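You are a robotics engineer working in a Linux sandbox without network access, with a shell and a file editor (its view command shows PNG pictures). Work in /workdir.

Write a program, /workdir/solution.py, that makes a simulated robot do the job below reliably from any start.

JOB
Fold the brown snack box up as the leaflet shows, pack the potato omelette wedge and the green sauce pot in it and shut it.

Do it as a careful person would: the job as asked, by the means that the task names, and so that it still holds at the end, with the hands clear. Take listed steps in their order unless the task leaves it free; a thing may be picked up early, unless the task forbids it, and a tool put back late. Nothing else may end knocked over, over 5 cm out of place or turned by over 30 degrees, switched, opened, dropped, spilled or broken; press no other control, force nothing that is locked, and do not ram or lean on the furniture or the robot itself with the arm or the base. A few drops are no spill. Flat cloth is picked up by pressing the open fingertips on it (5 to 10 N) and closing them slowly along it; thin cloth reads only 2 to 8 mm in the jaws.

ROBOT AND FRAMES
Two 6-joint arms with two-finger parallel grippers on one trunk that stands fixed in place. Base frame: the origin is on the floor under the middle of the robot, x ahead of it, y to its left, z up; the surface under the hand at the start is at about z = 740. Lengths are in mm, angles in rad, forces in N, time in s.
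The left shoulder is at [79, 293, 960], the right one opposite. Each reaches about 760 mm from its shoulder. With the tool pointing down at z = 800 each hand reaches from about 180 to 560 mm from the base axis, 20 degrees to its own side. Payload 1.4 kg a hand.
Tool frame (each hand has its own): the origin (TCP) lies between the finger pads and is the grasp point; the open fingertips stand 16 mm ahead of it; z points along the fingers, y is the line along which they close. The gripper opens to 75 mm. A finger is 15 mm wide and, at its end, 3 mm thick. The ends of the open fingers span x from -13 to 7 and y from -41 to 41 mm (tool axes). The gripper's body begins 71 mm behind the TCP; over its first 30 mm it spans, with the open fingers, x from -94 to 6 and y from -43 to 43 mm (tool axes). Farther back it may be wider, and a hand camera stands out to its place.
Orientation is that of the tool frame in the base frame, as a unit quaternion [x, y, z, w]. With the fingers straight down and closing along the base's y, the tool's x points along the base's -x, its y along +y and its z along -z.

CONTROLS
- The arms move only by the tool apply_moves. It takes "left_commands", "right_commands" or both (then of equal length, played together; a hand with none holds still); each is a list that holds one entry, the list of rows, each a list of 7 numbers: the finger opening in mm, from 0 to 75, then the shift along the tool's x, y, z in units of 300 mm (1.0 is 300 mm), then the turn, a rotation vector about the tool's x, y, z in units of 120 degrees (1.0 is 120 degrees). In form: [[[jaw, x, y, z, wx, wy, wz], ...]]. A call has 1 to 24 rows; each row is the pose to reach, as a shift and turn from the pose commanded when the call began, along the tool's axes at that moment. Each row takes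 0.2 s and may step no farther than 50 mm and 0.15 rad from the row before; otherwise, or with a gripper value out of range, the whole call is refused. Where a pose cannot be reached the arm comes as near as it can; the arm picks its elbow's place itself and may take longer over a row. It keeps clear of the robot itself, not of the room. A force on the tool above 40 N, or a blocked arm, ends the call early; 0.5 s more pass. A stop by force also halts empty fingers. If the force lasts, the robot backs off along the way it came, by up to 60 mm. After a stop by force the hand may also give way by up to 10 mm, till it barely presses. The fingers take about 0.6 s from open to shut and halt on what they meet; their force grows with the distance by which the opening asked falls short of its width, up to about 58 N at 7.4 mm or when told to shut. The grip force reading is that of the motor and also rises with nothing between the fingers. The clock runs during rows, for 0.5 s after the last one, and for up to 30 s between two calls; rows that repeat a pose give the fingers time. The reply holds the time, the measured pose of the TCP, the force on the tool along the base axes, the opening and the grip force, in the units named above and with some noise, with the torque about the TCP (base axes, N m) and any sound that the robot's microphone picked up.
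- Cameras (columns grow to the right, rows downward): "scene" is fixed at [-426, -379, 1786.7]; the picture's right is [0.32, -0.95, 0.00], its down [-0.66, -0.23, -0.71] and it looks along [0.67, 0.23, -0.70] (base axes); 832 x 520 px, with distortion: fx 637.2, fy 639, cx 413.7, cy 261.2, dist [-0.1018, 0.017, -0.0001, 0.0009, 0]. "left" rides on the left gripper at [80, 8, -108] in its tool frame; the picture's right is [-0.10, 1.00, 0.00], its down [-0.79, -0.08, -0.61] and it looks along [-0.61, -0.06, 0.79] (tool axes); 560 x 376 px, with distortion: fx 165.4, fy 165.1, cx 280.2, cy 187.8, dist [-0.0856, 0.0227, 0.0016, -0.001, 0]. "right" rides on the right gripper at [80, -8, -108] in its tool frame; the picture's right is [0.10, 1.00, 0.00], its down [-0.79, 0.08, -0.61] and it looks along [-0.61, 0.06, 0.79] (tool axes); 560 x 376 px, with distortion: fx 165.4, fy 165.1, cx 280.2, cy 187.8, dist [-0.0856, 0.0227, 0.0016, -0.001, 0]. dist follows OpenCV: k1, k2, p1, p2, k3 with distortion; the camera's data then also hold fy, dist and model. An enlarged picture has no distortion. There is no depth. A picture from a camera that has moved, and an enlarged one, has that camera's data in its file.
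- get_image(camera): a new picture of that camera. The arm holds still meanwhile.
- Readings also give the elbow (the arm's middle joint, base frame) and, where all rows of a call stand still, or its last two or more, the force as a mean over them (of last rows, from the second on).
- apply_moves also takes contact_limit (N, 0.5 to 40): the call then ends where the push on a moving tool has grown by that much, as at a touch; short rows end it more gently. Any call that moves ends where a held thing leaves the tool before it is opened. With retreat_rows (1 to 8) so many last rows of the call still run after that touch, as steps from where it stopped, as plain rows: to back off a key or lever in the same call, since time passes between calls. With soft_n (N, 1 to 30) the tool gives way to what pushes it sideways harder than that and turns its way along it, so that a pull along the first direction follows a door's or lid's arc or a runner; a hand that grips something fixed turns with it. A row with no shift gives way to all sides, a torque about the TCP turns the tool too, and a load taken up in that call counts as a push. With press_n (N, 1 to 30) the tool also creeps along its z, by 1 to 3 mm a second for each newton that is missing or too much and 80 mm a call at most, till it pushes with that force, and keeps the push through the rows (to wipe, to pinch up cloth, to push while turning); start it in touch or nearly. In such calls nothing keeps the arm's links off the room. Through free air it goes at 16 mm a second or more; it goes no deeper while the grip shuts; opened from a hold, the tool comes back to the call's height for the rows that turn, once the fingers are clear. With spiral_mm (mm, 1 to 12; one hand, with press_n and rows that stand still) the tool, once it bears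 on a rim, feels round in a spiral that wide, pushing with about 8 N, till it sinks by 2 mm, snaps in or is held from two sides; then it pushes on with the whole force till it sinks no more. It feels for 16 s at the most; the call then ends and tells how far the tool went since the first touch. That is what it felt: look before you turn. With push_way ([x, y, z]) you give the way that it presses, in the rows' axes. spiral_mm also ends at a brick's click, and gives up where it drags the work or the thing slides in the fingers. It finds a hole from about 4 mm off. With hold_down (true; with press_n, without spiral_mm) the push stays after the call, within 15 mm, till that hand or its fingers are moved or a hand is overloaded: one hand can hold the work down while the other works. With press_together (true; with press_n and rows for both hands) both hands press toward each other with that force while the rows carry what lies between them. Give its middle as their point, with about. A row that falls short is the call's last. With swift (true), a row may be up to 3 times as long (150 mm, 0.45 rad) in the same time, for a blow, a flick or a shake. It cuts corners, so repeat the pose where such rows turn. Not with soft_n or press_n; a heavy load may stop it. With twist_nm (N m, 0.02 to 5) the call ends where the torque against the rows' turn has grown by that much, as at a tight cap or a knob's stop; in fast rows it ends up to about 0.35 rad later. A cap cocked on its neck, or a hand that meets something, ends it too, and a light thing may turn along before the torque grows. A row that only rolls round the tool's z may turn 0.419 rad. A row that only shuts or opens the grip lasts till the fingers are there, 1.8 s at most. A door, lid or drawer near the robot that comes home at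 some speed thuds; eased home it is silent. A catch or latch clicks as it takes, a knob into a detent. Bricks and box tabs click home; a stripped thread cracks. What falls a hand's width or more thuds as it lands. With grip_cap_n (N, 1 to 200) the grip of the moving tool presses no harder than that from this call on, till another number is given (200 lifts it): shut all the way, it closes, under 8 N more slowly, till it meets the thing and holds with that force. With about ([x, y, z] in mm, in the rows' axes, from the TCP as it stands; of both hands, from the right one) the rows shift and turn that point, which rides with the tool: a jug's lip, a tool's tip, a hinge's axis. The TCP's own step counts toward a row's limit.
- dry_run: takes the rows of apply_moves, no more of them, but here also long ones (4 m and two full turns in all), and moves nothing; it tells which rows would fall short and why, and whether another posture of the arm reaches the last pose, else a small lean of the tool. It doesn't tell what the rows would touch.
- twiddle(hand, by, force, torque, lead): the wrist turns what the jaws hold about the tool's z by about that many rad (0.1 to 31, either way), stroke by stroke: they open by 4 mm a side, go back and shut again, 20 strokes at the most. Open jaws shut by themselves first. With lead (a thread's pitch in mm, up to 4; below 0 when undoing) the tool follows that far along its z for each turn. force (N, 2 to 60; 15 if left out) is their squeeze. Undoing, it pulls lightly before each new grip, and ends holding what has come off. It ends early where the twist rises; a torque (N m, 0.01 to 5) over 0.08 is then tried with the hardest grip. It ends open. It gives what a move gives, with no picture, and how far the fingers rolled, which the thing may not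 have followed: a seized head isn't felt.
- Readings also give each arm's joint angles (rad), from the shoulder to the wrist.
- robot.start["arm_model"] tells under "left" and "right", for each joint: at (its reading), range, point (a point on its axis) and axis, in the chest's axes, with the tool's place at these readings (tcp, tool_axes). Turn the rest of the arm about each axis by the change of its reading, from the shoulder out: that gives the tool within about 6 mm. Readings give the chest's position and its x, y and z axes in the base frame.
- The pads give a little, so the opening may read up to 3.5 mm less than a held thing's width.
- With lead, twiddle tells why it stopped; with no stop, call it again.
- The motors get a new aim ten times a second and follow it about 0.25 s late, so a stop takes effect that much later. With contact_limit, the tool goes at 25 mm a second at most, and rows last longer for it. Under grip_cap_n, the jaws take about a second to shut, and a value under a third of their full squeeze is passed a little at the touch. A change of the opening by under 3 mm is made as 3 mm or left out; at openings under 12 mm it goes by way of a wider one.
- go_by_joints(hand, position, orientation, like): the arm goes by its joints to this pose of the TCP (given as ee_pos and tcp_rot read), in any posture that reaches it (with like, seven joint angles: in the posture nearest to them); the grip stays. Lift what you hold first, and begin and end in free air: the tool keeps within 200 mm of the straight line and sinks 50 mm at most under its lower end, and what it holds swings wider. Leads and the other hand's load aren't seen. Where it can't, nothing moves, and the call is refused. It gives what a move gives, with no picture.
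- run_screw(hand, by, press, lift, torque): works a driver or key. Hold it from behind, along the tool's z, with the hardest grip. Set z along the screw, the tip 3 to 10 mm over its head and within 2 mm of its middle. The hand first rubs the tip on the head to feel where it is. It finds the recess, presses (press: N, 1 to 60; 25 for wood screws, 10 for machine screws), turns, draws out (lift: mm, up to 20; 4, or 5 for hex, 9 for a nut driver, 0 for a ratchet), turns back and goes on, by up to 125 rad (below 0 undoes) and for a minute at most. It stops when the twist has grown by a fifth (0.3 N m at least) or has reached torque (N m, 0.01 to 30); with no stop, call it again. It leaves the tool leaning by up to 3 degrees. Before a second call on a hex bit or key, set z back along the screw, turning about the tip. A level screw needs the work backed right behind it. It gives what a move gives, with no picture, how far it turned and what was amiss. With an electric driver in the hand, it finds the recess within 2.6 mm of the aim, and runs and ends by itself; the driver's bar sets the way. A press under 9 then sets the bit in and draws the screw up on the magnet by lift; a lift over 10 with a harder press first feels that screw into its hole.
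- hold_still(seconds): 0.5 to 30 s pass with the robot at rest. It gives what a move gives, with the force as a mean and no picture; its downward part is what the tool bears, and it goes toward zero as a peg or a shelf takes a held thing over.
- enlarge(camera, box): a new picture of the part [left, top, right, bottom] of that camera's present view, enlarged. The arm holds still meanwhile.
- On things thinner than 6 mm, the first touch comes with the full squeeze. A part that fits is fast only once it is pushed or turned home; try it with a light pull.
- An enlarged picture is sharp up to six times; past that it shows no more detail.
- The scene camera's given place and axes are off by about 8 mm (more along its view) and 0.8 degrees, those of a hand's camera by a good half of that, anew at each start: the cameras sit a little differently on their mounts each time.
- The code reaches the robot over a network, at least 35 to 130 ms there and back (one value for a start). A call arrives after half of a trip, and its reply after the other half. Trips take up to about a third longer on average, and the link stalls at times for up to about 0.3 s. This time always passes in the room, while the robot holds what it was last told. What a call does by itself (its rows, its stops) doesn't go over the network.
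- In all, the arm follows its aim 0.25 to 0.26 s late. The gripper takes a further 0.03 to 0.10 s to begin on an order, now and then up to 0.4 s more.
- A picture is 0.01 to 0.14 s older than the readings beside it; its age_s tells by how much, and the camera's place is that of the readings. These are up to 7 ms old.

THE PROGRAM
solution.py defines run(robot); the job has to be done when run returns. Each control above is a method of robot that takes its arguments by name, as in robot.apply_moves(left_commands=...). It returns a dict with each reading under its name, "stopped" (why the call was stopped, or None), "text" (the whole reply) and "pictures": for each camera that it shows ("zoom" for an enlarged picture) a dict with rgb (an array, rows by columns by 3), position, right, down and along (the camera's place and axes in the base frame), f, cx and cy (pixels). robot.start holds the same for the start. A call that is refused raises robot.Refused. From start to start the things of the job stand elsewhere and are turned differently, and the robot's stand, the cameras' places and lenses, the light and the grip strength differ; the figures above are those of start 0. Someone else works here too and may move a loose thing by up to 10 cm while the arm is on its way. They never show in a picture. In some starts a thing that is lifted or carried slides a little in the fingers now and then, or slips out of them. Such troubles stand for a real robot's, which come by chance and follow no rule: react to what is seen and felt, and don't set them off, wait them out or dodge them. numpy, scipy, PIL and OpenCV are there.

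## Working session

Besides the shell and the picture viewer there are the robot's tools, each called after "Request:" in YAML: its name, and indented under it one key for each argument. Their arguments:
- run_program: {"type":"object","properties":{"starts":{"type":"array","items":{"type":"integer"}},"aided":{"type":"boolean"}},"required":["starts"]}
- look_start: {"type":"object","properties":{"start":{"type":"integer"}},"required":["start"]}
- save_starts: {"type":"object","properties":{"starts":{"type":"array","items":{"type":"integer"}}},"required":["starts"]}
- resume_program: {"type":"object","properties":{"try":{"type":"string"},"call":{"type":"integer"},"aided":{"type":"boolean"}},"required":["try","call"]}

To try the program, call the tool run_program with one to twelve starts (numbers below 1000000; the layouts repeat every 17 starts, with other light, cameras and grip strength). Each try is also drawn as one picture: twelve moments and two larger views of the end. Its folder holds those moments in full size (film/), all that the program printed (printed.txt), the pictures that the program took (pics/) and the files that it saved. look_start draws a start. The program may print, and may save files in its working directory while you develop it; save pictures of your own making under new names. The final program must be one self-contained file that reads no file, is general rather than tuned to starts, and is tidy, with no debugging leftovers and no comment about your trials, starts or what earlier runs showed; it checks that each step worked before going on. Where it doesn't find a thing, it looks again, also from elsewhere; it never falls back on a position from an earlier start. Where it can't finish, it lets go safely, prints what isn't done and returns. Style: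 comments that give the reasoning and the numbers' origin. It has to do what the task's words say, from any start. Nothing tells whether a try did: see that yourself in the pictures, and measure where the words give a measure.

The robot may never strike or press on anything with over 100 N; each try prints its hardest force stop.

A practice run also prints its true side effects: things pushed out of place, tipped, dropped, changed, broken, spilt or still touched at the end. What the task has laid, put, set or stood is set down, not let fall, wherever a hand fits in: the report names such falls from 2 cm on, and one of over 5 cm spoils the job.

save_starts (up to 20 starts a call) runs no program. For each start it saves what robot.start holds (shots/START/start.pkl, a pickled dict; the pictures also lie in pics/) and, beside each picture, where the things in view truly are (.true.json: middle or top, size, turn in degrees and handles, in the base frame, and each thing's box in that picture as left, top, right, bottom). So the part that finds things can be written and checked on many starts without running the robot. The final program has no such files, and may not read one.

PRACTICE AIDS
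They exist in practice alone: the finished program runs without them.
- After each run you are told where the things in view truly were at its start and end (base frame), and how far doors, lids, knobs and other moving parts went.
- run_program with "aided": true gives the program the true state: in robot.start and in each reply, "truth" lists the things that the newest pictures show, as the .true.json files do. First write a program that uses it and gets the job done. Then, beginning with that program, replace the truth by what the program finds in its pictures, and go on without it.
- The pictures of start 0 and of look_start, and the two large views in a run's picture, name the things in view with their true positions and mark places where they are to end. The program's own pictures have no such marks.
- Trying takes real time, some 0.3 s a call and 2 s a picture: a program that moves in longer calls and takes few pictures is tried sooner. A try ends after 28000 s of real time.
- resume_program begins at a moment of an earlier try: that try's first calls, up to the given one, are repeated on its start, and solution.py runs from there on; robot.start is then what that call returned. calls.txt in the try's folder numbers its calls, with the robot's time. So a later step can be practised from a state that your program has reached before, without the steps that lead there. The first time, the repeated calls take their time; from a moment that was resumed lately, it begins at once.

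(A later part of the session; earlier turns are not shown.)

```bash
cd /workdir; wc -l src/*.py; ls runs | tail -20
```

```text
   192 src/a_geo.py
   236 src/b_arm.py
   240 src/c_room.py
   408 src/d_eyes.py
    14 src/data40.py
    52 src/dry.py
   318 src/e_strokes.py
     9 src/ed.py
   373 src/f_hands.py
   401 src/g_job.py
    25 src/ld.py
     7 src/show40.py
    26 src/sim.py
     6 src/t.py
    20 src/t2.py
    11 src/t3.py
    13 src/v.py
    77 src/x_aid.py
    31 src/x_data.py
    21 src/x_drag.py
    16 src/x_flap.py
    21 src/x_pinch.py
    20 src/x_shy.py
  2537 total
046_start3
046_start32
047_start2
048_start2
049_start2
049_start3
049_start32
050_start32
051_start3
052_start2
053_start2
054_start32
055_start2
056_start17
056_start21
056_start23
056_start25
056_start27
056_start33
057_start23
```

```bash
cd /workdir/src; cat g_job.py
```

```text
# ------------------------------------------------------------------ the job

# Card springs back by some 60 degrees, so each fold goes far past square and is held there for a while:
# the place along the crease, the angle, the seconds, and where the other hand may pin the blank.
BESIDE_WALLS = [(x, y) for x in (0, -25, 25) for y in (95, -100, -150)]
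FOLDS = {
    'wall+': (-15, 159, 7, BESIDE_WALLS),
    'wall-': (15, 159, 7, BESIDE_WALLS),
    'flap': (0, 171, 10, [(x, y) for x in (0, -25, 25) for y in (-100, -140, -165)]),
}
LID_RANGES = {'back': (0, 92), 'lid': (-20, 40), 'flap': (80, 120)}
ALWAYS = slice(None)


class Job(Hands):
    """The leaflet's steps."""

    def __init__(self, robot):
        super().__init__(robot)
        self.tries = collections.Counter()
        self.extra_tilt = collections.Counter()
        self.prepared = self.raised_once = self.set_back = False

    def prepare(self):
        # Straight up first, the arm that stands farther inward last, so that neither sweeps over the table.
        for arm in sorted(self.arms, key=lambda arm: -arm.side * arm.aim[1, 3]):
            self.travel(arm, self.raised(arm, arm.q[0]), 75)
            self.go_home(arm)
        self.survey()
        self.find_blank(self.overview)
        agree, sought = np.sum([self.fit(view, (22, 14, 8, 4, 3)) for view in self.overview], 0)
        if agree < .6 * sought:
            self.box = None
            raise Setback('the flat box is not to be seen')
        self.find_surroundings()
        for arm in self.arms:
            self.calibrate(arm)
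        self.find_surroundings()
        self.prepared = True

    def find_surroundings(self):
        self.find_leaflet(self.overview)
        self.find_table_edge(self.overview)
        for name in GRIP:
            self.find_thing(name, self.overview, (520, 100), 340)

    def lift(self, name):
        """Nothing gets under a flat panel. So pinch it between its edge and the card behind its crease, and tip the hand."""
        plan = self.arrange([(pinches(name, self.angles, 2.3),)])
        arm, (path,), (out, hinge) = plan.arm, plan.paths, crease_frame(name)[0].T[:2, :3]
        top = math.degrees(distance(path[1], path[3])[1])
        T = about(path[1][:3, 3], hinge * rad(self.extra_tilt[name])) @ path[1]
        self.press(arm, [path[0], T], 75, 17)
        self.unsure = {name: (0, 28)}
        arm.jaw = 44
        self.move(arm, [(T, 44, -17 * UP)], hold=4, grip_cap_n=7)
        width = arm.opening
        T = shift(T, out * (out @ (self.tips_in_box(arm) - T[:3, 3])))
        for tips, squeeze in ((range(1, 5), 7), ([4, 4, 4, 5, 6, 8, 10, *np.arange(top, 11, -3)[::-1], *[top] * 10], 12)):
            self.move(arm, [(about(T[:3, 3] - out * width / 2, -hinge * rad(k)) @ T, 44, -20 * UP) for k in tips], grip_cap_n=squeeze)
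        held, T = arm.opening > 48, arm.aim
        arm.jaw = min(arm.opening + 7, 75)
        self.go(arm, [(T, arm.jaw, -8 * UP), (T, arm.jaw, -3 * UP), T, shift(T, 6 * UP), shift(T, 50 * UP)], hold=0, grip_cap_n=200)
        if not held:
            # The tilt shares the push between the fingers: too little and the outer one rides over the edge,
            # too much and the inner one slides across the crease.
            self.extra_tilt[name] += .7 * (width > 69) - .7 * (width < 57)
        self.expect(**{name: 12})
        self.inspect(self.unsure, 1)

    def sweep(self, arm, path, way, pushes):
        """Lead the shut fingertips in from outside and along a way of (pose, way out of the panel)."""
        first, out = way[0]
        self.approach(arm, path[0], 0)
        self.move(arm, [shift(first, 12 * out + 6 * UP), shift(first, 12 * out), first], step=10, hold=0)
        self.move(arm, [(T, 0, -push * out) for (T, out), push in zip(way, np.linspace(*pushes, len(way)))])

    def fold(self, name):
        along, peak, seconds, spots = FOLDS[name]
        states = [self.angles] + [{**self.angles, name: k} for k in (90, peak)]
        plan = self.arrange([(folds(name, self.angles, along, peak), (holds(spots, states), ALWAYS))])
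        arm, mate, (path, hold) = plan.arm, self.other(plan.arm), plan.paths
        self.go_home(arm)
        self.press(mate, hold, 50, 16)
        stages = [self.angles[name], *np.arange(peak, self.angles[name] + 3, -7)[::-1]]
        way = [fold_pose(name, {**self.angles, name: k}, along, path[0][:3, :3]) for k in stages]
        ear = name.replace('wall', 'ear')
        self.unsure = {name: (0, 130)} if name == 'flap' else {name: (0, 130), ear: (-60, 20)}
        self.sweep(arm, path, way, (1, 4))
        self.wait(min(30, seconds * self.tries['fold', name]))
        self.move(arm, [T for (T, _), k in zip(way, stages) if k > 65][::-2], hold=0)
        self.expect(**{**dict.fromkeys(self.unsure, -20), name: 95})
        self.withdraw(arm)
        self.let_up(mate)
        self.inspect(self.unsure)

    def fold_ear(self, name, peak=150):
        """The other hand holds the side wall just short of upright: beyond that the ear would catch on the floor."""
        wall, side = name.replace('ear', 'wall'), 1 if name == 'ear+' else -1
        upright = {**self.angles, wall: 88}
        plan = self.arrange([(ear_pushes(name, upright, peak), (wall_grips(wall, upright), ALWAYS))])
        arm, mate, (path, (over, grip)) = plan.arm, self.other(plan.arm), plan.paths
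        slant = side * cosd(self.angles[wall]) * X_WAY
        self.go_home(arm)
        self.approach(mate, shift(over, 50 * slant), 40)
        self.move(mate, [shift(grip, 20 * UP + 30 * slant), shift(grip, 4 * UP)], hold=0)
        self.move(mate, [(shift(grip, 4 * UP), 10), (grip, 3), (grip, 0, -4 * UP), (grip, 0, -10 * UP)], hold=3)
        self.expect(**{wall: 88})
        stages = [self.angles[name], *np.arange(peak, self.angles[name] + 3, -10)[::-1]]
        way = [ear_pose(name, {**upright, name: k}, path[0][:3, :3])[::2] for k in stages]
        self.unsure = {wall: (70, 110), name: (-40, 130)}
        self.sweep(arm, path, way, (1.5, 1.5))
        self.wait(min(30, 8 * self.tries['fold_ear', name]))
        self.move(arm, [T for (T, _), k in zip(way, stages) if k > 60][::-2], hold=0)
        self.expect(**{name: 90})
        self.withdraw(arm)
        self.go_home(arm)
        self.expect(**{wall: 90})
        self.let_go(mate)
        self.inspect(self.unsure)

    def fold_front(self):
        """Front wall up and inner wall over in one stroke; then a press on the ridge sets the tabs in their slots."""
        pins = holds([(x, y) for x in (0, -25, 25) for y in (-25, -45)], [self.angles] * 2)
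        plan = self.arrange([(front_strokes(self.angles, -35 * side), (pins, slice(1, None)),
                              (ridge_presses(self.angles, 64 * side), slice(-1, None))) for side in (1, -1)])
        arm, mate, (path, hold, ridge) = plan.arm, self.other(plan.arm), plan.paths
        self.go_home(arm)
        self.press(mate, hold, 50, 18)
        self.approach(arm, path[0], 0)
        way = front_path(self.angles, *plan.tag)
        self.unsure = {'front': (0, 100), 'inner': (0, 130)}
        self.move(arm, [shift(way[0][0], [0, 25, 6]), shift(way[0][0], [0, 25, 0]), way[0][0]], step=10, hold=0)
        for part in (way[:10], way[10:20], way[20:]):
            self.move(arm, [(T, jaw, -out) for T, jaw, out, _ in part], step=12, twist=.07, hold=0)
        self.heard = ''
        self.move(arm, [(path[-1], 12)])
        self.move(arm, [(path[-1], 0)], hold=6, grip_cap_n=25)
        self.expect(front=90, top=54, inner=126, **{'ear+': 90, 'ear-': 90})
        if not 2.5 < arm.opening < 12:
            raise Setback('the front wall is not between the fingers')
        self.let_up(mate)
        for offset in (0, -2, 2):
            if self.heard.count('click') < 2:
                self.press_ridge(mate, arm, shift(ridge, offset * Y_WAY))
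        self.go_home(mate)
        # Unless the tabs hold it, the front wall springs back to about 52 degrees.
        clicked = 'click' in self.heard
        self.expect(**{'top': 88, 'inner': 92} if clicked else {'front': 52, 'top': 34, 'inner': 76})
        self.let_go(arm, 40 if clicked else 75)
        self.inspect({'front': (20, 100)} if clicked else self.unsure)
        self.latched = self.angles['front'] > 80 and clicked
        if self.latched:
            self.expect(**dict.fromkeys(('wall+', 'wall-', 'front'), 90))

    def press_ridge(self, arm, holder, path):
        """The tabs snap in at about 24 N, provided that the other hand's grip lets the inner wall slide."""
        self.approach(arm, path[0], 0)
        T = path[1]
        self.move(arm, [shift(T, 8 * UP), shift(T, 3 * UP), T])
        self.go(holder, [(holder.aim, 0)], hold=4, grip_cap_n=4)
        for force in range(4, 37, 4):
            self.move(arm, [(T, 0, -force * UP)], hold=3)
            _, y, z = self.tips_in_box(arm)
            if self.heard.count('click') >= 2 or z < 44:
                break
            T = shift(T, np.clip(.6 * (55 - y), -2, 2) * Y_WAY)
        self.move(arm, [(T, 0, -force / 2 * UP), T], hold=0)
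        self.go(holder, [(holder.aim, 0)], hold=4, grip_cap_n=25)
        self.move(arm, [path[0]])

    def raise_lid(self):
        """The creases of back wall and lid stay where they are put, so this goes on from wherever they are."""
        up, leaning = {**self.angles, 'back': 91, 'lid': 6}, {**self.angles, 'back': 62, 'lid': 8}
        lifted = self.angles if self.angles['back'] > 6 else {**self.angles, 'back': 14, 'lid': 6}
        parts = [flap_lifts(self.angles)] if self.angles['back'] <= 6 else []
        parts += [] if self.raised_once else [lid_raises(lifted)]
        plan = self.arrange([(wall_handles('front', self.angles, up, leaning, side=side),
                              *((strokes, slice(2, 3)) for strokes in [*parts, flap_hooks(up, -30 * side)])) for side in (1, -1)],
                            *self.shutting(leaning))
        holder, arm = plan.arm, self.other(plan.arm)
        self.go_home(arm)
        self.grip_wall(holder, plan.paths[0])
        self.go(holder, [(holder.aim, 0, -4 * UP)])
        self.unsure = LID_RANGES
        if self.angles['back'] <= 6:
            path = self.choose(arm, flap_lifts(self.angles))
            self.approach(arm, path[0], 36)
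            self.move(arm, [path[1], (path[1], 0)], hold=6, grip_cap_n=15)
            self.move(arm, path[2:], step=15, hold=5)
            self.move(arm, [path[3], (path[3], 30), path[3], path[3] @ pose(-50 * UP)], hold=2, grip_cap_n=200)
            self.expect(back=14, lid=6)
            self.inspect({**LID_RANGES, 'back': (0, 30)}, 2, arm)
            if self.angles['back'] + self.angles['lid'] < 8:
                raise Setback('the lid has not come off the table')
        if not self.raised_once:
            path = self.choose(arm, lid_raises(self.angles))
            self.approach(arm, shift(path[0], 60 * UP), 0)
            self.unsure = LID_RANGES
            self.move(arm, [path[0], shift(path[1], -25 * Y_WAY), *path[1:]], step=10, hold=3)
            self.move(arm, [shift(path[-1], [0, -50, 20])], step=15)
            self.expect(back=91, lid=11)
            self.inspect(LID_RANGES, 2, arm)
            if self.angles['back'] < 86:
                raise Setback('the back wall is not upright')
            self.raised_once = True
        path = self.choose(arm, flap_hooks(self.angles, 30 * np.sign(plan.paths[0][0, 0, 2])))
        self.approach(arm, path[0], 0)
        self.unsure = LID_RANGES
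        self.move(arm, path[1:], step=10)
        self.wait(4)
        self.move(arm, [path[4], path[3], shift(path[3], 12 * Y_WAY), shift(path[3], [0, 12, 60])], step=15)
        self.expect(back=62, lid=8)
        self.let_go(holder)
        self.inspect(LID_RANGES)

    def flap_edge(self):
        return apply(panel_frames(self.angles)['flap'], [0, -294.6, 0])

    def pack(self, name):
        """The pot goes into one half and the wedge into the other, clear of the strip that the flap will take."""
        if name not in self.things:
            self.seek(name)
        if self.in_box(name):
            return self.packed.add(name)
        places = np.array([pose([x, y, CARD], turn(z=yaw)) for x in (-41, -34, -27, 27, 34, 41) for y in (-15, -3, 9)
                           for yaw in range(0, 360, 30 if name == 'pot' else 15) if name == 'wedge' or abs(x) > 30])
        outline = apply(places, FOOTPRINT[name])
        room = np.minimum(72 - abs(outline[..., 0]), np.minimum(38 - outline[..., 1], outline[..., 1] + 52)).min(1)
        for other in self.packed:
            room = np.minimum(room, footprint_distance(other, inv(self.box) @ self.things[other], outline).min(1) - 8)
        if not self.carry(name, places[room > 0], -.5 * np.minimum(room[room > 0], 8)):
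            return self.park(name, [self.box])
        views = self.look_inside()
        self.find_thing(name, views, self.box[:3, 3], 100, CARD)
        if name in self.things and self.in_box(name):
            self.packed.add(name)

    def in_box(self, name):
        return np.less(abs(apply(inv(self.box), self.things[name][:3, 3])[:2]), (70, 50)).all()

    def look_inside(self):
        T = pose([0, 50, 230] - ANY @ CAMERA[:3, 3], ANY)[ANY @ [-sind(18), 0, cosd(18)] @ unit([0, -50, -230]) > cosd(16)]
        T = np.concatenate([shift(T, [x, 0, z]) for x in (0, -25, 25) for z in (0, 40)])
        plan = self.best_plan(self.box, [(Strokes([T], 0, [self.angles]),)], effort=1)
        self.go_home(self.other(plan.arm))
        self.travel(plan.arm, self.box @ plan.paths[0][0], 0)
        views = [self.snap(plan.arm)]
        self.follow(views)
        return views

    def shutting(self, angles):
        """The demands of lower_lid and tuck_flap."""
        lowered = {**angles, 'back': 91, 'lid': 33}
        return ([(front_stops(angles, lowered), (corner_leads(angles), slice(1, 2)))],
                [(corner_pinches({**lowered, 'lid': 28}),)])

    def lower_lid(self):
        """The creases take 0.1 N m. Until the lid slopes enough to be pushed downward, that would slide the box."""
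        plan = self.arrange(*self.shutting(self.angles))
        stopper, arm, (stop, path) = plan.arm, self.other(plan.arm), plan.paths
        self.go_home(arm)
        self.approach(stopper, stop[0], 0)
        self.move(stopper, [shift(stop[1], 15 * Y_WAY), stop[1]], step=10)
        self.approach(arm, path[0], 29)
        self.unsure = {'back': (40, 92), 'lid': (0, 60), 'flap': (85, 115)}
        # Bearing toward the back wall's foot turns no crease and keeps the box from tipping forward.
        way = [(T, 29, 2.5 * unit([0, -62, 0] - T[:3, 3] * [0, 1, 1]) + .7 * Y_WAY) for T in path[1:-1]]
        self.move(arm, [path[1], way[0]], step=8, hold=2)
        self.move(arm, way, step=8, twist=.05, hold=3)
        self.expect(back=91, lid=30)
        self.move(arm, path[-2:], step=15)
        self.move(stopper, [shift(stop[1], [0, 40, 20])], step=15)
        self.inspect(self.unsure)

    def tuck_flap(self):
        """Left to itself the flap would land on the front wall, so one hand keeps it bent in on the way down."""
        plan = self.arrange([(corner_pinches(self.angles),)])
        arm, (T, jaws, states) = plan.arm, corner_path(self.angles, *plan.tag)
        self.approach(arm, T[0], jaws[0])
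        self.unsure = {'back': (70, 92), 'lid': (10, 95)}
        self.move(arm, [T[1], (T[2], jaws[2])], step=8, hold=5, grip_cap_n=200)
        # A push straight down turns the lid without sliding the box.
        self.move(arm, [(step, jaws[2], -1.5 * UP) for step in T[2:-2]], step=5, twist=.05, hold=4)
        self.move(arm, [(T[-2], jaws[-2])], step=5, hold=3)
        self.expect(lid=states[-1]['lid'] - 4)
        self.move(arm, T[-1:])
        self.inspect(self.unsure)

    def press_lid(self):
        """The lid sinks between the side walls. With the flap outside it would stay 10 degrees or more short of level."""
        plan = self.arrange([(lid_presses(self.angles),)])
        arm, (path,) = plan.arm, plan.paths
        self.approach(arm, path[0], 0)
        self.unsure = {'back': (70, 94), 'lid': (50, 96)}
        self.move(arm, [shift(path[1], 10 * UP)], hold=0)
        self.move(arm, [path[1], *((T, 0, -1.5 * UP) for T in path[2:])], step=5, hold=3)
        # The flap only just fits, so the fingertips draw the lid along until the back wall is square; that takes 1.7 N.
        way = 62 * rad(90 - self.angles['back']) * (abs(90 - self.angles['back']) > 1.5)
        T = shift(path[-1], (self.tips_in_box(arm) - path[-1, :3, 3]) * [1, 1, 0] + way * Y_WAY)
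        for force in (3, 5, 6):
            if self.tips_in_box(arm)[2] > T[2, 3] + 1.5 or way and force < 6:
                self.move(arm, [(T, 0, 1.7 * np.sign(way) * Y_WAY - force * UP)], hold=3)
        self.expect(back=91, lid=89)
        arm.aim = arm.tips()
        self.let_up(arm)
        self.inspect(self.unsure)

    def lift_or_fold(self, name):
        """At 7 degrees a panel's edge is 7 mm up, enough for a fingertip; if one has missed it, ask for more."""
        return self.lift if self.angles[name] < (10 if self.tries['fold', name] else 7) else self.fold, name

    def next_step(self):
        """What the leaflet and the job call for, given what was last seen: a method and its arguments."""
        angles = self.angles
        if not self.prepared:
            return self.prepare,
        if not self.latched:
            # The inner wall's edge is eased off the table first: later the ears leave the hand no room to tip.
            if angles['front'] + angles['top'] + angles['inner'] < (7 if angles['ear+'] < 45 else 4):
                return self.lift, 'inner'
            for wall, ear in (('wall+', 'ear+'), ('wall-', 'ear-')):
                if angles[wall] < 90 - 2 * self.tries['fold', wall] and angles[ear] < 45:
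                    return self.lift_or_fold(wall)
            for ear in ('ear+', 'ear-'):
                if angles[ear] < 72:
                    return self.fold_ear, ear
            return self.fold_front,
        if not self.packed:
            if angles['flap'] < 85 and angles['back'] < 6:
                return self.lift_or_fold('flap')
            if not self.raised_once or self.flap_edge()[1] > -52:
                return self.raise_lid,
        for name in GRIP:
            if name not in self.packed:
                return self.pack, name
        level = 178.5 - min(self.tries['press_lid',], 4)
        for step, reached in ((self.lower_lid, 108), (self.tuck_flap, 157), (self.press_lid, level)):
            if angles['back'] + angles['lid'] < reached:
                return step,

    def hands_off(self):
        """Get both hands clear without dropping anything."""
        if self.load:
            arm, name, taken = self.load
            if arm.opening > GRIP[name][0] - 15:
                self.travel(arm, shift(taken, 100 * UP), pace=.5)
                self.go(arm, [shift(taken, 15 * UP), taken], step=8, hold=2)
                self.release_load(arm)
            self.load = None
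        for arm in self.arms:
            if self.box is not None and arm.aim[2, 3] < TABLE + 190:
                # A front wall that has not latched spreads, and would wedge itself between half-open fingers.
                self.let_go(arm, min(75, arm.opening + (75 if 'front' in self.unsure else 16)) if arm.opening > 1.5 else 0)
        for arm in self.arms:
            self.go_home(arm)

    def recover(self):
        """After a setback, look at everything afresh."""
        self.hands_off()
        if self.prepared:
            self.survey()
            self.follow(self.overview)
            for name in set(GRIP) - self.packed:
                self.find_thing(name, self.overview, (520, 100), 340)
            if self.unsure:
                self.measure(self.overview, self.unsure)
                self.inspect(self.unsure)
        self.set_back = False

    def work(self):
        for step, *arguments in iter(lambda: (self.recover,) if self.set_back else self.next_step(), None):
            key = step.__name__, *arguments
            self.tries[key] += 1
            if self.tries[key] > (20 if self.set_back else 7):
                return
            try:
                step(*arguments)
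            except Setback as why:
                print(f"{' '.join(key)}: {why}")
                self.set_back = True

    def not_done(self):
        shut = self.latched and self.next_step() is None
        missing = [] if self.latched and self.raised_once else ['the box is not folded up']
        missing += [f'the {name} is not packed' for name in GRIP if name not in self.packed]
        return missing + ([] if shut else ['the lid is not shut'])


def run(robot):
    finish(Job(robot))


def finish(job):
    job.work()
    for _ in range(3):
        with contextlib.suppress(Setback):
            job.hands_off()
            break
    print('Not done: ' + ', '.join(job.not_done()) if job.not_done() else 'Done.')
```

```bash
cd /workdir/src; cat f_hands.py
```

```text
# ------------------------------------------------------------------ looking, placing and carrying

# Where both arms reach the box most freely: x, y and yaw; and how far from there counts as one unit.
EASY_PLACE, EASY_RANGE = np.array([394, -63, -20]), np.array([45, 60, 22])
OVERLOOKS = (), (.45, 0, 1.3, 1.2), (.75, .1, 1.3, 1.48)  # postures, as for raised, that show the whole table
# For each thing: its width between the pads, and a squeeze that carries it without a dent.
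GRIP = {'pot': (52, 8), 'wedge': (41, 4)}


class Hands(Eyes):
    """What all the steps share: looks, presses, and making room."""

    def __init__(self, robot):
        super().__init__(robot)
        self.overview = []  # the last pictures of the whole table
        self.latched = False
        self.packed = set()
        self.unsure = {}  # the creases that a step has begun on, with the range in which each may now be

    def in_base(self, path):
        waypoints = [w if isinstance(w, tuple) else (w,) for w in path]
        return [(self.box @ w[0], *w[1:2], *(self.box[:3, :3] @ push for push in w[2:])) for w in waypoints]

    def move(self, arm, path, **options):
        """As go, for a path in the box frame."""
        self.go(arm, self.in_base(path), **options)

    def tips_in_box(self, arm):
        return apply(inv(self.box), arm.tips()[:3, 3])

    def survey(self):
        """Three pictures of the table from each hand, taken from above the leaflet's top."""
        self.overview = []
        for arm in self.arms:
            self.go_home(arm)
        for arm in self.arms:
            for joints in OVERLOOKS:
                self.travel(arm, self.raised(arm, *joints), 75)
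                self.overview.append(self.snap(arm))
            self.go_home(arm)

    def seek(self, name):
        """Find a thing in the overview; failing that, in new pictures from nearer and from farther out."""
        if self.find_thing(name, self.overview, (520, 100), 340) > FOUND:
            return
        self.survey()
        views = list(self.overview)
        for arm in self.arms:
            for joints in ((-.4, .3, 1.1, 1.1), (.1, .5, .8, 1.3), (.5, .5, .8, 1.3)):
                self.travel(arm, self.raised(arm, *joints), 75)
                views.append(self.snap(arm))
            self.go_home(arm)
        for some in [views] + [[view] for view in views]:
            if self.find_thing(name, some, (520, 100), 420) > FOUND:
                return
        raise Setback(f'the {name} is not to be seen')

    def calibrate(self, arm, count=9):
        """Picture the flat blank from postures that differ as much as can be: this shows the arm's errors."""
        chance, weights = np.random.default_rng(0), [2, 1, 1, 1.5, 1.5, 1]
        T = pose(apply(self.box, chance.uniform([-150, -170, 85], [150, 170, 170], (2000, 3))), ANY[chance.integers(len(ANY), size=2000)])
        eye, (q, spare, _) = (T @ CAMERA)[:, :3, 3], arm.posture(T)
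        target = eye + T[:, :3, 2] * ((TABLE - eye[:, 2]) / T[:, 2, 2])[:, None]
        good = (spare > 20) & (self.free_room(arm, T, 0) > 35) & (norm(target - self.box[:3, 3]) < 130)
        T, q, chosen = T[good], q[good] * weights, []
        while len(chosen) < min(count, len(q)):
            chosen.append(np.argmax(norm(q[:, None] - np.r_[q[chosen], [q.mean(0)]]).min(1)))
        while chosen:
            nearest = chosen.pop(np.argmin(abs(q[chosen] - arm.q * weights).max(1)))
            self.travel(arm, T[nearest], 0)
            self.follow([self.snap(arm)], 0)
        self.go_home(arm)

    def viewpoints(self, arm, target, count):
        """Reachable poses all round a point in the box frame that have it in the free part of the picture."""
        chance = np.random.default_rng(0)
        R = ANY[chance.integers(len(ANY), size=1500)]
        # The fingers hide the picture's lower middle, so the point may lie up to 50 degrees to either side of them.
        rays = unit(np.c_[chance.uniform([-.55, -1.2], [-.12, 1.2], (len(R), 2)), np.ones(len(R))])
        eyes = target - (R @ rays[..., None])[..., 0] * chance.uniform(190, 330, (len(R), 1))
        T = pose(eyes - R @ CAMERA[:3, 3], R)
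        T = T[(T[:, 2, 3] > 40) & (arm.posture(self.box @ T)[1] > 15)]
        room = np.minimum(self.room(arm, self.box @ T, 0), box_room(T, 0, self.angles))
        return self.box @ T[room > 28][:count]

    def inspect(self, ranges, count=2, arm=None):
        """Measure the creases named in ranges, whose angles may be anywhere from low to high.

        The pictures are taken from where the outline tells most about them. Only the given arm moves, if any is.
        """
        names, views, options = list(ranges), [], []
        target = np.mean([corners.mean(0) for name, corners in zip(NAMES, panel_corners(self.angles)) if name in ranges], 0)
        for seer in [arm] if arm else self.arms:
            T = self.viewpoints(seer, target, 50)
            for T in T[self.from_other(seer, T, 0) > 15] if arm else T:
                options.append((seer, T, self.telling(seer.view.moved(T), names)))
        known = np.eye(len(names)) / 8 ** 2
        while options and len(views) < count:
            seer, T, told = options.pop(np.argmax([
                np.linalg.slogdet(known + told)[1] / len(names) - .12 * abs(seer.posture(T)[0] - seer.q).max() for seer, T, told in options]))
            known = known + told
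            if not arm:
                self.go_home(self.other(seer))
            self.travel(seer, T, 0)
            views.append(self.snap(seer))
            options = [option for option in options if norm((option[1] @ CAMERA - T @ CAMERA)[:3, 3]) > 90]
        self.measure(views, ranges)
        self.unsure = {}

    def measure(self, views, ranges):
        for name, (low, high) in ranges.items():
            self.scan(views, name, low, high)
        self.doubt(ANGLE_PART, [8 if name in ranges else .5 for name in CREASES])
        self.follow(views)

    def approach(self, arm, T, jaw):
        """Come to a stroke's first pose and look again, since the box may have been moved meanwhile."""
        before = self.box
        self.travel(arm, self.box @ T, jaw)
        self.follow([self.snap(arm)])
        if np.greater(distance(before, self.box), (14, .08)).any():
            raise Setback('the box is not where it was')

    def press(self, arm, path, jaw, force):
        self.approach(arm, path[0], jaw)
        T = path[1]
        # The last millimetres and the first newtons come slowly: a fingertip that lands at 30 mm/s strikes with 40 N.
        pushes = [(T, jaw, -push * UP) for push in (1, 2, 3, 5, .5 * force, force)]
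        self.move(arm, [shift(T, z * UP) for z in (20, 10, 7, 5, 3, 1.5, 0)] + pushes)
        if abs(self.tips_in_box(arm)[2] - T[2, 3]) > 7:
            raise Setback(f'the {arm.name} fingertips did not come down on the card')

    def let_up(self, arm):
        self.go(arm, [arm.aim, shift(arm.aim, 8 * UP)], hold=0)
        self.withdraw(arm)

    def grip_wall(self, arm, path):
        self.approach(arm, path[0], 32)
        self.move(arm, [path[2], (path[2], 0)], hold=5, grip_cap_n=25)
        if arm.opening > 12 or self.tips_in_box(arm)[2] > 52:
            raise Setback('the wall is not between the fingers')

    def let_go(self, arm, jaw=30):
        self.go(arm, [arm.aim, (arm.aim, jaw)], hold=3, grip_cap_n=200)
        self.withdraw(arm)

    def best_plan(self, box, demand, **options):
        """A demand lists alternatives, each the arguments of plan; either arm may take the lead."""
        return max((self.plan(arm, box, *choice, **options) for choice in demand for arm in self.arms),
                   key=lambda plan: plan.merit)

    def arrange(self, *demands):
        """Bring the box to where all the demands can be met, clear things away, and plan the first demand."""
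        goal = self.placement(demands)
        on_the_way = [between(self.box, goal, part) for part in np.linspace(0, 1, 6)]
        margin = 12 if goal is self.box or self.angles['wall+'] > 75 else 28  # sliding goes in circles
        for name in sorted(set(self.things) - self.packed):
            footprint = apply(self.things[name], FOOTPRINT[name])
            without, beside = (self.best_plan(goal, demands[0], ignore=set(self.things) - there, effort=1).room
                               for there in (set(), {name}))
            if self.from_card(footprint, on_the_way).min() < margin or beside < min(without, 6) - 3:
                self.park(name, on_the_way)
        for _ in range(5):
            if np.less(distance(self.box, goal), (6, .035)).all():
                break
            self.drag(goal)
            if self.judge(self.box, demands)[1] >= 6:
                break
        plan = self.best_plan(self.box, demands[0], ignore=self.packed)
        if plan.room < -8:
            raise Setback('there is no room for the hands')
        if len(plan.paths) == 1:
            self.go_home(self.other(plan.arm))
        return plan

    def from_card(self, points, boxes):
        """The least distance of points from any panel, with the box at any of these poses."""
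        return np.min([panel_distance(name, box @ frame, points)
                       for box in boxes for name, frame in panel_frames(self.angles).items()], 0)

    def box_fits(self, boxes):
        """The room that the box has at these poses: off the leaflet and the beam, with its weight on the table."""
        points = apply(boxes, folded(panel_frames(self.angles), EDGE_PANEL[::6], np.c_[EDGES[::6, 2:4], 0 * EDGES[::6, 0]]))
        weight = apply(boxes, [(x, y, 0) for x in (-70, 70) for y in (-55, 55)] + [(0, -150, 0)])
        return np.minimum(np.minimum(self.leaflet_distance(points) - 18, beam_distance(points) - 10).min(-1),
                          self.inside_edge(weight).min(-1))

    def judge(self, box, demands):
        """The merit and the room of these demands with the box at that pose, things aside."""
        plans = []
        for demand in demands:
            plans.append(self.best_plan(box, demand, ignore=self.things, effort=1))
            if plans[-1].room < -25:
                return -999, plans[-1].room
        return sum(plan.merit for plan in plans), min(plan.room for plan in plans)

    def placement(self, demands):
        """Where the box should lie: where it is if that will do, else as near to the easy place as it may."""
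        now = flat(self.box)
        score, room = self.judge(self.box, demands)
        if room >= 6 and norm((now - EASY_PLACE) / EASY_RANGE) < 2.5:
            return self.box
        places = EASY_PLACE + np.mgrid[-100:200:25, -180:240:30, -84:85:12].reshape(3, -1).T
        poses = [np.array([on_table(*place) for place in now + (places - now) * part]) for part in (1, .75, .5, .25)]
        # The way there need be no clearer than where the box lies now.
        good = (self.box_fits(poses[0]) > 0) & (np.min([self.box_fits(T) for T in poses[1:]], 0) > min(self.box_fits(self.box), 0) - 3)
        cost = 2 * norm((places - EASY_PLACE) / EASY_RANGE) + .5 * norm((places - now) / EASY_RANGE) + 4
        best, enough = (score - 2 * norm((now - EASY_PLACE) / EASY_RANGE), room, self.box), 0
        for k in np.flatnonzero(good)[np.argsort(cost[good])][:260]:
            score, room = self.judge(poses[0][k], demands)
            if score - cost[k] > best[0]:
                best = score - cost[k], room, poses[0][k]
            enough += best[1] >= 6
            if enough > 10:
                break
        return best[2]

    def drag(self, goal):
        """Move the box toward a pose: by a wall if one stands, else under the open fingertips."""
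        walls = [name for name in ('wall+', 'wall-') if 75 < self.angles[name] < 110] + ['front'] * self.latched
        kinds = [(wall_handles(name, self.angles), True) for name in walls] + [(slides(self.angles), False)] * (not self.latched)
        options = []
        for part, (strokes, firm), arm in itertools.product((1, .5, .25), kinds, self.arms):
            end = between(self.box, goal, part)
            T = np.array([between(self.box, end, k) for k in (0, .33, .67, 1)])[:, None, None] @ strokes.T
            q, spare, _ = arm.posture(T)
            room = np.minimum(spare, self.room(arm, T, strokes.jaw, self.packed)).min((0, 2)) - 12 * (not firm)
            if not firm:
                room = np.minimum(room, self.inside_edge(hand_points(COARSE[[0, 4]], T, 70)).min((0, 2, 3)) - 25)
            room = np.where(abs(np.diff(q, axis=0)).max((0, 2, 3)) > 2, -99, np.minimum(room, strokes.room))
            score = merit(room) - strokes.cost + 20 * part + 8 * firm - 99 * (room < -6)
            options.append((score.max(), arm, strokes.T[score.argmax()], end, firm))
        score, arm, path, end, firm = max(options, key=lambda option: option[0])
        if score < -50:
            raise Setback('no hand can move the box')
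        self.go_home(self.other(arm))
        (self.tow if firm else self.slide)(arm, path, end)

    def tow(self, arm, path, end):
        self.grip_wall(arm, path)
        start, grip = self.box, inv(self.box) @ arm.tips()
        self.go(arm, [end @ inv(self.box) @ arm.aim], step=12, twist=.05, hold=3)
        self.box = on_table(*flat(arm.tips() @ inv(grip)))
        self.doubt(BOX_PART, [4, 4, 2])
        self.things.update({name: self.box @ inv(start) @ self.things[name] for name in self.packed})
        self.let_go(arm)
        self.follow([self.snap(arm)])

    def slide(self, arm, path, end):
        """Card under the fingertips turns only while it also slides, 0.1 degrees a mm; small circles add the way."""
        self.press(arm, path, 70, 15)
        start, target, grip = arm.aim, end @ inv(self.box) @ arm.aim, inv(self.box) @ arm.tips()
        length, angle = distance(start, target)
        circles = int(np.clip(math.ceil((10 * math.degrees(angle) - length) / 75), 0, 5))
        parts = np.linspace(0, 1, 12 * circles + math.ceil(length / 12) + 2)
        radius = np.minimum(np.minimum(parts, 1 - parts) * circles * 45, 15)
        T = np.array([shift(between(start, target, part), r * turn(z=360 * circles * part)[:, 0]) for part, r in zip(parts, radius)])
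        # The soft arm is led by the table's friction, about a third of the push.
        pushes = 5 * unit(np.gradient(T[:, :3, 3], axis=0)) - 15 * UP
        self.go(arm, [(step, 70, push) for step, push in zip(T, pushes)], step=13, twist=.05, hold=2)
        self.box = on_table(*flat(arm.tips() @ inv(grip)))
        self.doubt(BOX_PART, [15, 15, 6])
        arm.aim = shift(arm.aim, (arm.tips() - arm.aim)[:3, 3] * [1, 1, 0])
        self.go(arm, [(arm.aim, 70, -10 * UP)], hold=0)
        self.let_up(arm)
        self.travel(arm, self.raised(arm, *OVERLOOKS[1]), 75)
        self.follow([self.snap(arm)])

    def park(self, name, boxes):
        """Set a thing aside, on this table and well clear of the box at all these poses."""
        grid = table_grid((520, 100), 240, 12)
        floor = cv2.dilate(agreement(self.overview, by_colour(like_floor), grid), np.ones((9, 9), 'u1'))
        spots = grid[floor < .3]
        clear = [self.from_card(spots, boxes + [on_table(*EASY_PLACE)]), 1.5 * self.inside_edge(spots), self.leaflet_distance(spots)]
        clear += [norm(spots - place[:3, 3]) - 10 for other, place in self.things.items() if other != name]
        cost = .05 * norm(spots - [430, 170, TABLE]) - .25 * np.minimum(np.min(clear, 0), 115)
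        cost[np.min(clear, 0) < 55] = np.inf
        best = []
        while len(best) < 16 and cost.min() < np.inf:
            best.append((cost.min(), spots[cost.argmin()]))
            cost[norm(spots - best[-1][1]) < 45] = np.inf
        places = np.array([inv(self.box) @ on_table(*spot[:2], yaw) for _, spot in best for yaw in range(0, 360, 45)])
        if not best or not self.carry(name, places, np.repeat([cost for cost, _ in best], 8)):
            self.rake(name)

    def rake(self, name):
        """Draw a thing that no hand can grasp toward a shoulder, under a push of 3 N that leaves no dent."""
        place, options = self.things[name], []
        for arm in self.arms:
            toward = unit((arm.points[0] - place[:3, 3]) * [1, 1, 0])
            ways = [length * turn(z=angle) @ toward for length in (100, 50) for angle in (0, 25, -25, 50, -50, 75, -75)]
            for rank, way in enumerate(ways):
                track = place[:3, 3] + np.outer([.5, 1], way)
                clear = [self.from_card(track, [self.box]), self.leaflet_distance(track)]
                clear += [norm(track - T[:3, 3]) - 35 for other, T in self.things.items() if other != name]
                if np.min(clear) > 45:
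                    strokes = rakes(apply(inv(self.box), place[:3, 3] + HEIGHT[name] * UP), way @ self.box[:3, :3], self.angles)
                    (k, *_), (room, *_), (score, *_) = self.rate(arm, strokes, self.box, (name,))
                    options.append((score - rank, room, arm, strokes.T[k], way))
        _, room, arm, path, way = max(options, key=lambda option: option[0], default=(0, -99, None, None, None))
        if room < -3:
            raise Setback(f'no hand can reach the {name}')
        self.go_home(self.other(arm))
        self.travel(arm, self.box @ path[0], 0)
        self.check_thing(name, arm)
        push = self.box[:3, :3].T @ (1.5 * unit(way) - 3 * UP)
        self.move(arm, [shift(path[1], 6 * UP), path[1], (path[1], 0, -3 * UP)], step=10, hold=2)
        self.move(arm, [(path[1], 0, push), (path[2], 0, push), path[2], path[3]], step=8)
        self.find_thing(name, [self.snap(arm)], place[:3, 3] + way / 2, 120)
        raise Setback(f'the {name} had to be drawn nearer first')

    def check_thing(self, name, arm):
        """It may have been moved while the arm was on its way."""
        place = self.things[name]
        self.find_thing(name, [self.snap(arm)], place[:3, 3], 120, place[2, 3] - TABLE)
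        if name not in self.things or np.greater(distance(place, self.things[name]), (14, .25)).any():
            raise Setback(f'the {name} is not where it was')

    def carry(self, name, places, cost):
        """Take a thing to the best of these places in the box frame; False where no hand can."""
        (width, squeeze), G = GRIP[name], grasps(name)
        wide, T = min(width + 24, 75), inv(self.box) @ self.things[name] @ G
        height = 100 if self.angles['wall+'] > 20 else 50
        takes, options = Strokes([shift(T, height * UP), T], wide, [self.angles] * 2, cost=.05 * lean(G), tags=G), []
        for arm in self.arms:
            index, room, score = self.rate(arm, takes, self.box, (name,))
            grips = np.array([takes.tags[k] for k in index[room > -3]]).reshape(-1, 4, 4)
            if len(grips):
                T = (places @ grips[:, None]).reshape(-1, 4, 4)
                puts = Strokes([shift(T, height * UP), T], width + 10, [self.angles] * 2,
                               cost=(cost - score[room > -3, None]).ravel(), tags=list(np.ndindex(len(grips), len(places))))
                (k, *_), (room, *_), (score, *_) = self.rate(arm, puts, self.box, (name,))
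                if room > -3:
                    options.append((score, arm, grips[puts.tags[k][0]], places[puts.tags[k][1]]))
        if not options:
            return False
        _, arm, grip, place = max(options, key=lambda option: option[0])
        self.go_home(self.other(arm))
        self.take_up(arm, name, grip, height)
        self.travel(arm, shift(self.box @ place @ grip, height * UP), pace=.5)
        self.set_down(arm, name, place, grip)
        return True

    def take_up(self, arm, name, grip, height):
        (width, squeeze), place = GRIP[name], self.things[name]
        self.travel(arm, shift(place @ grip, max(height, 70) * UP), min(width + 24, 75))
        for hover in (34, 0):
            self.check_thing(name, arm)
            self.go(arm, [shift(self.things[name] @ grip, hover * UP)], step=12)
        self.go(arm, [(arm.aim, width + 8)])
        self.go(arm, [(arm.aim, 0)], hold=10, grip_cap_n=squeeze)
        if abs(arm.opening - width) > 12:
            raise Setback(f'the {name} is not between the fingers')
        self.load = arm, name, arm.aim
        del self.things[name]
        self.go(arm, [shift(arm.aim, 15 * UP), shift(arm.aim, height * UP)], step=12)

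    def set_down(self, arm, name, place, grip):
        before = self.box
        self.follow([self.snap(arm)])
        if np.greater(distance(before, self.box), (14, .08)).any() or arm.opening < GRIP[name][0] - 15:
            raise Setback(f'the box or the {name} is not where it was')
        self.move(arm, [shift(place @ grip, 20 * UP)], step=15, hold=0)
        self.move(arm, [shift(place @ grip, -UP)], step=5, hold=2)
        self.release_load(arm)
        self.things[name] = self.box @ place

    def release_load(self, arm):
        arm.jaw = arm.opening + 10
        self.go(arm, [arm.aim], hold=3, grip_cap_n=200)
        self.load = None
        self.go(arm, [shift(arm.aim, 100 * UP)], step=15)
```

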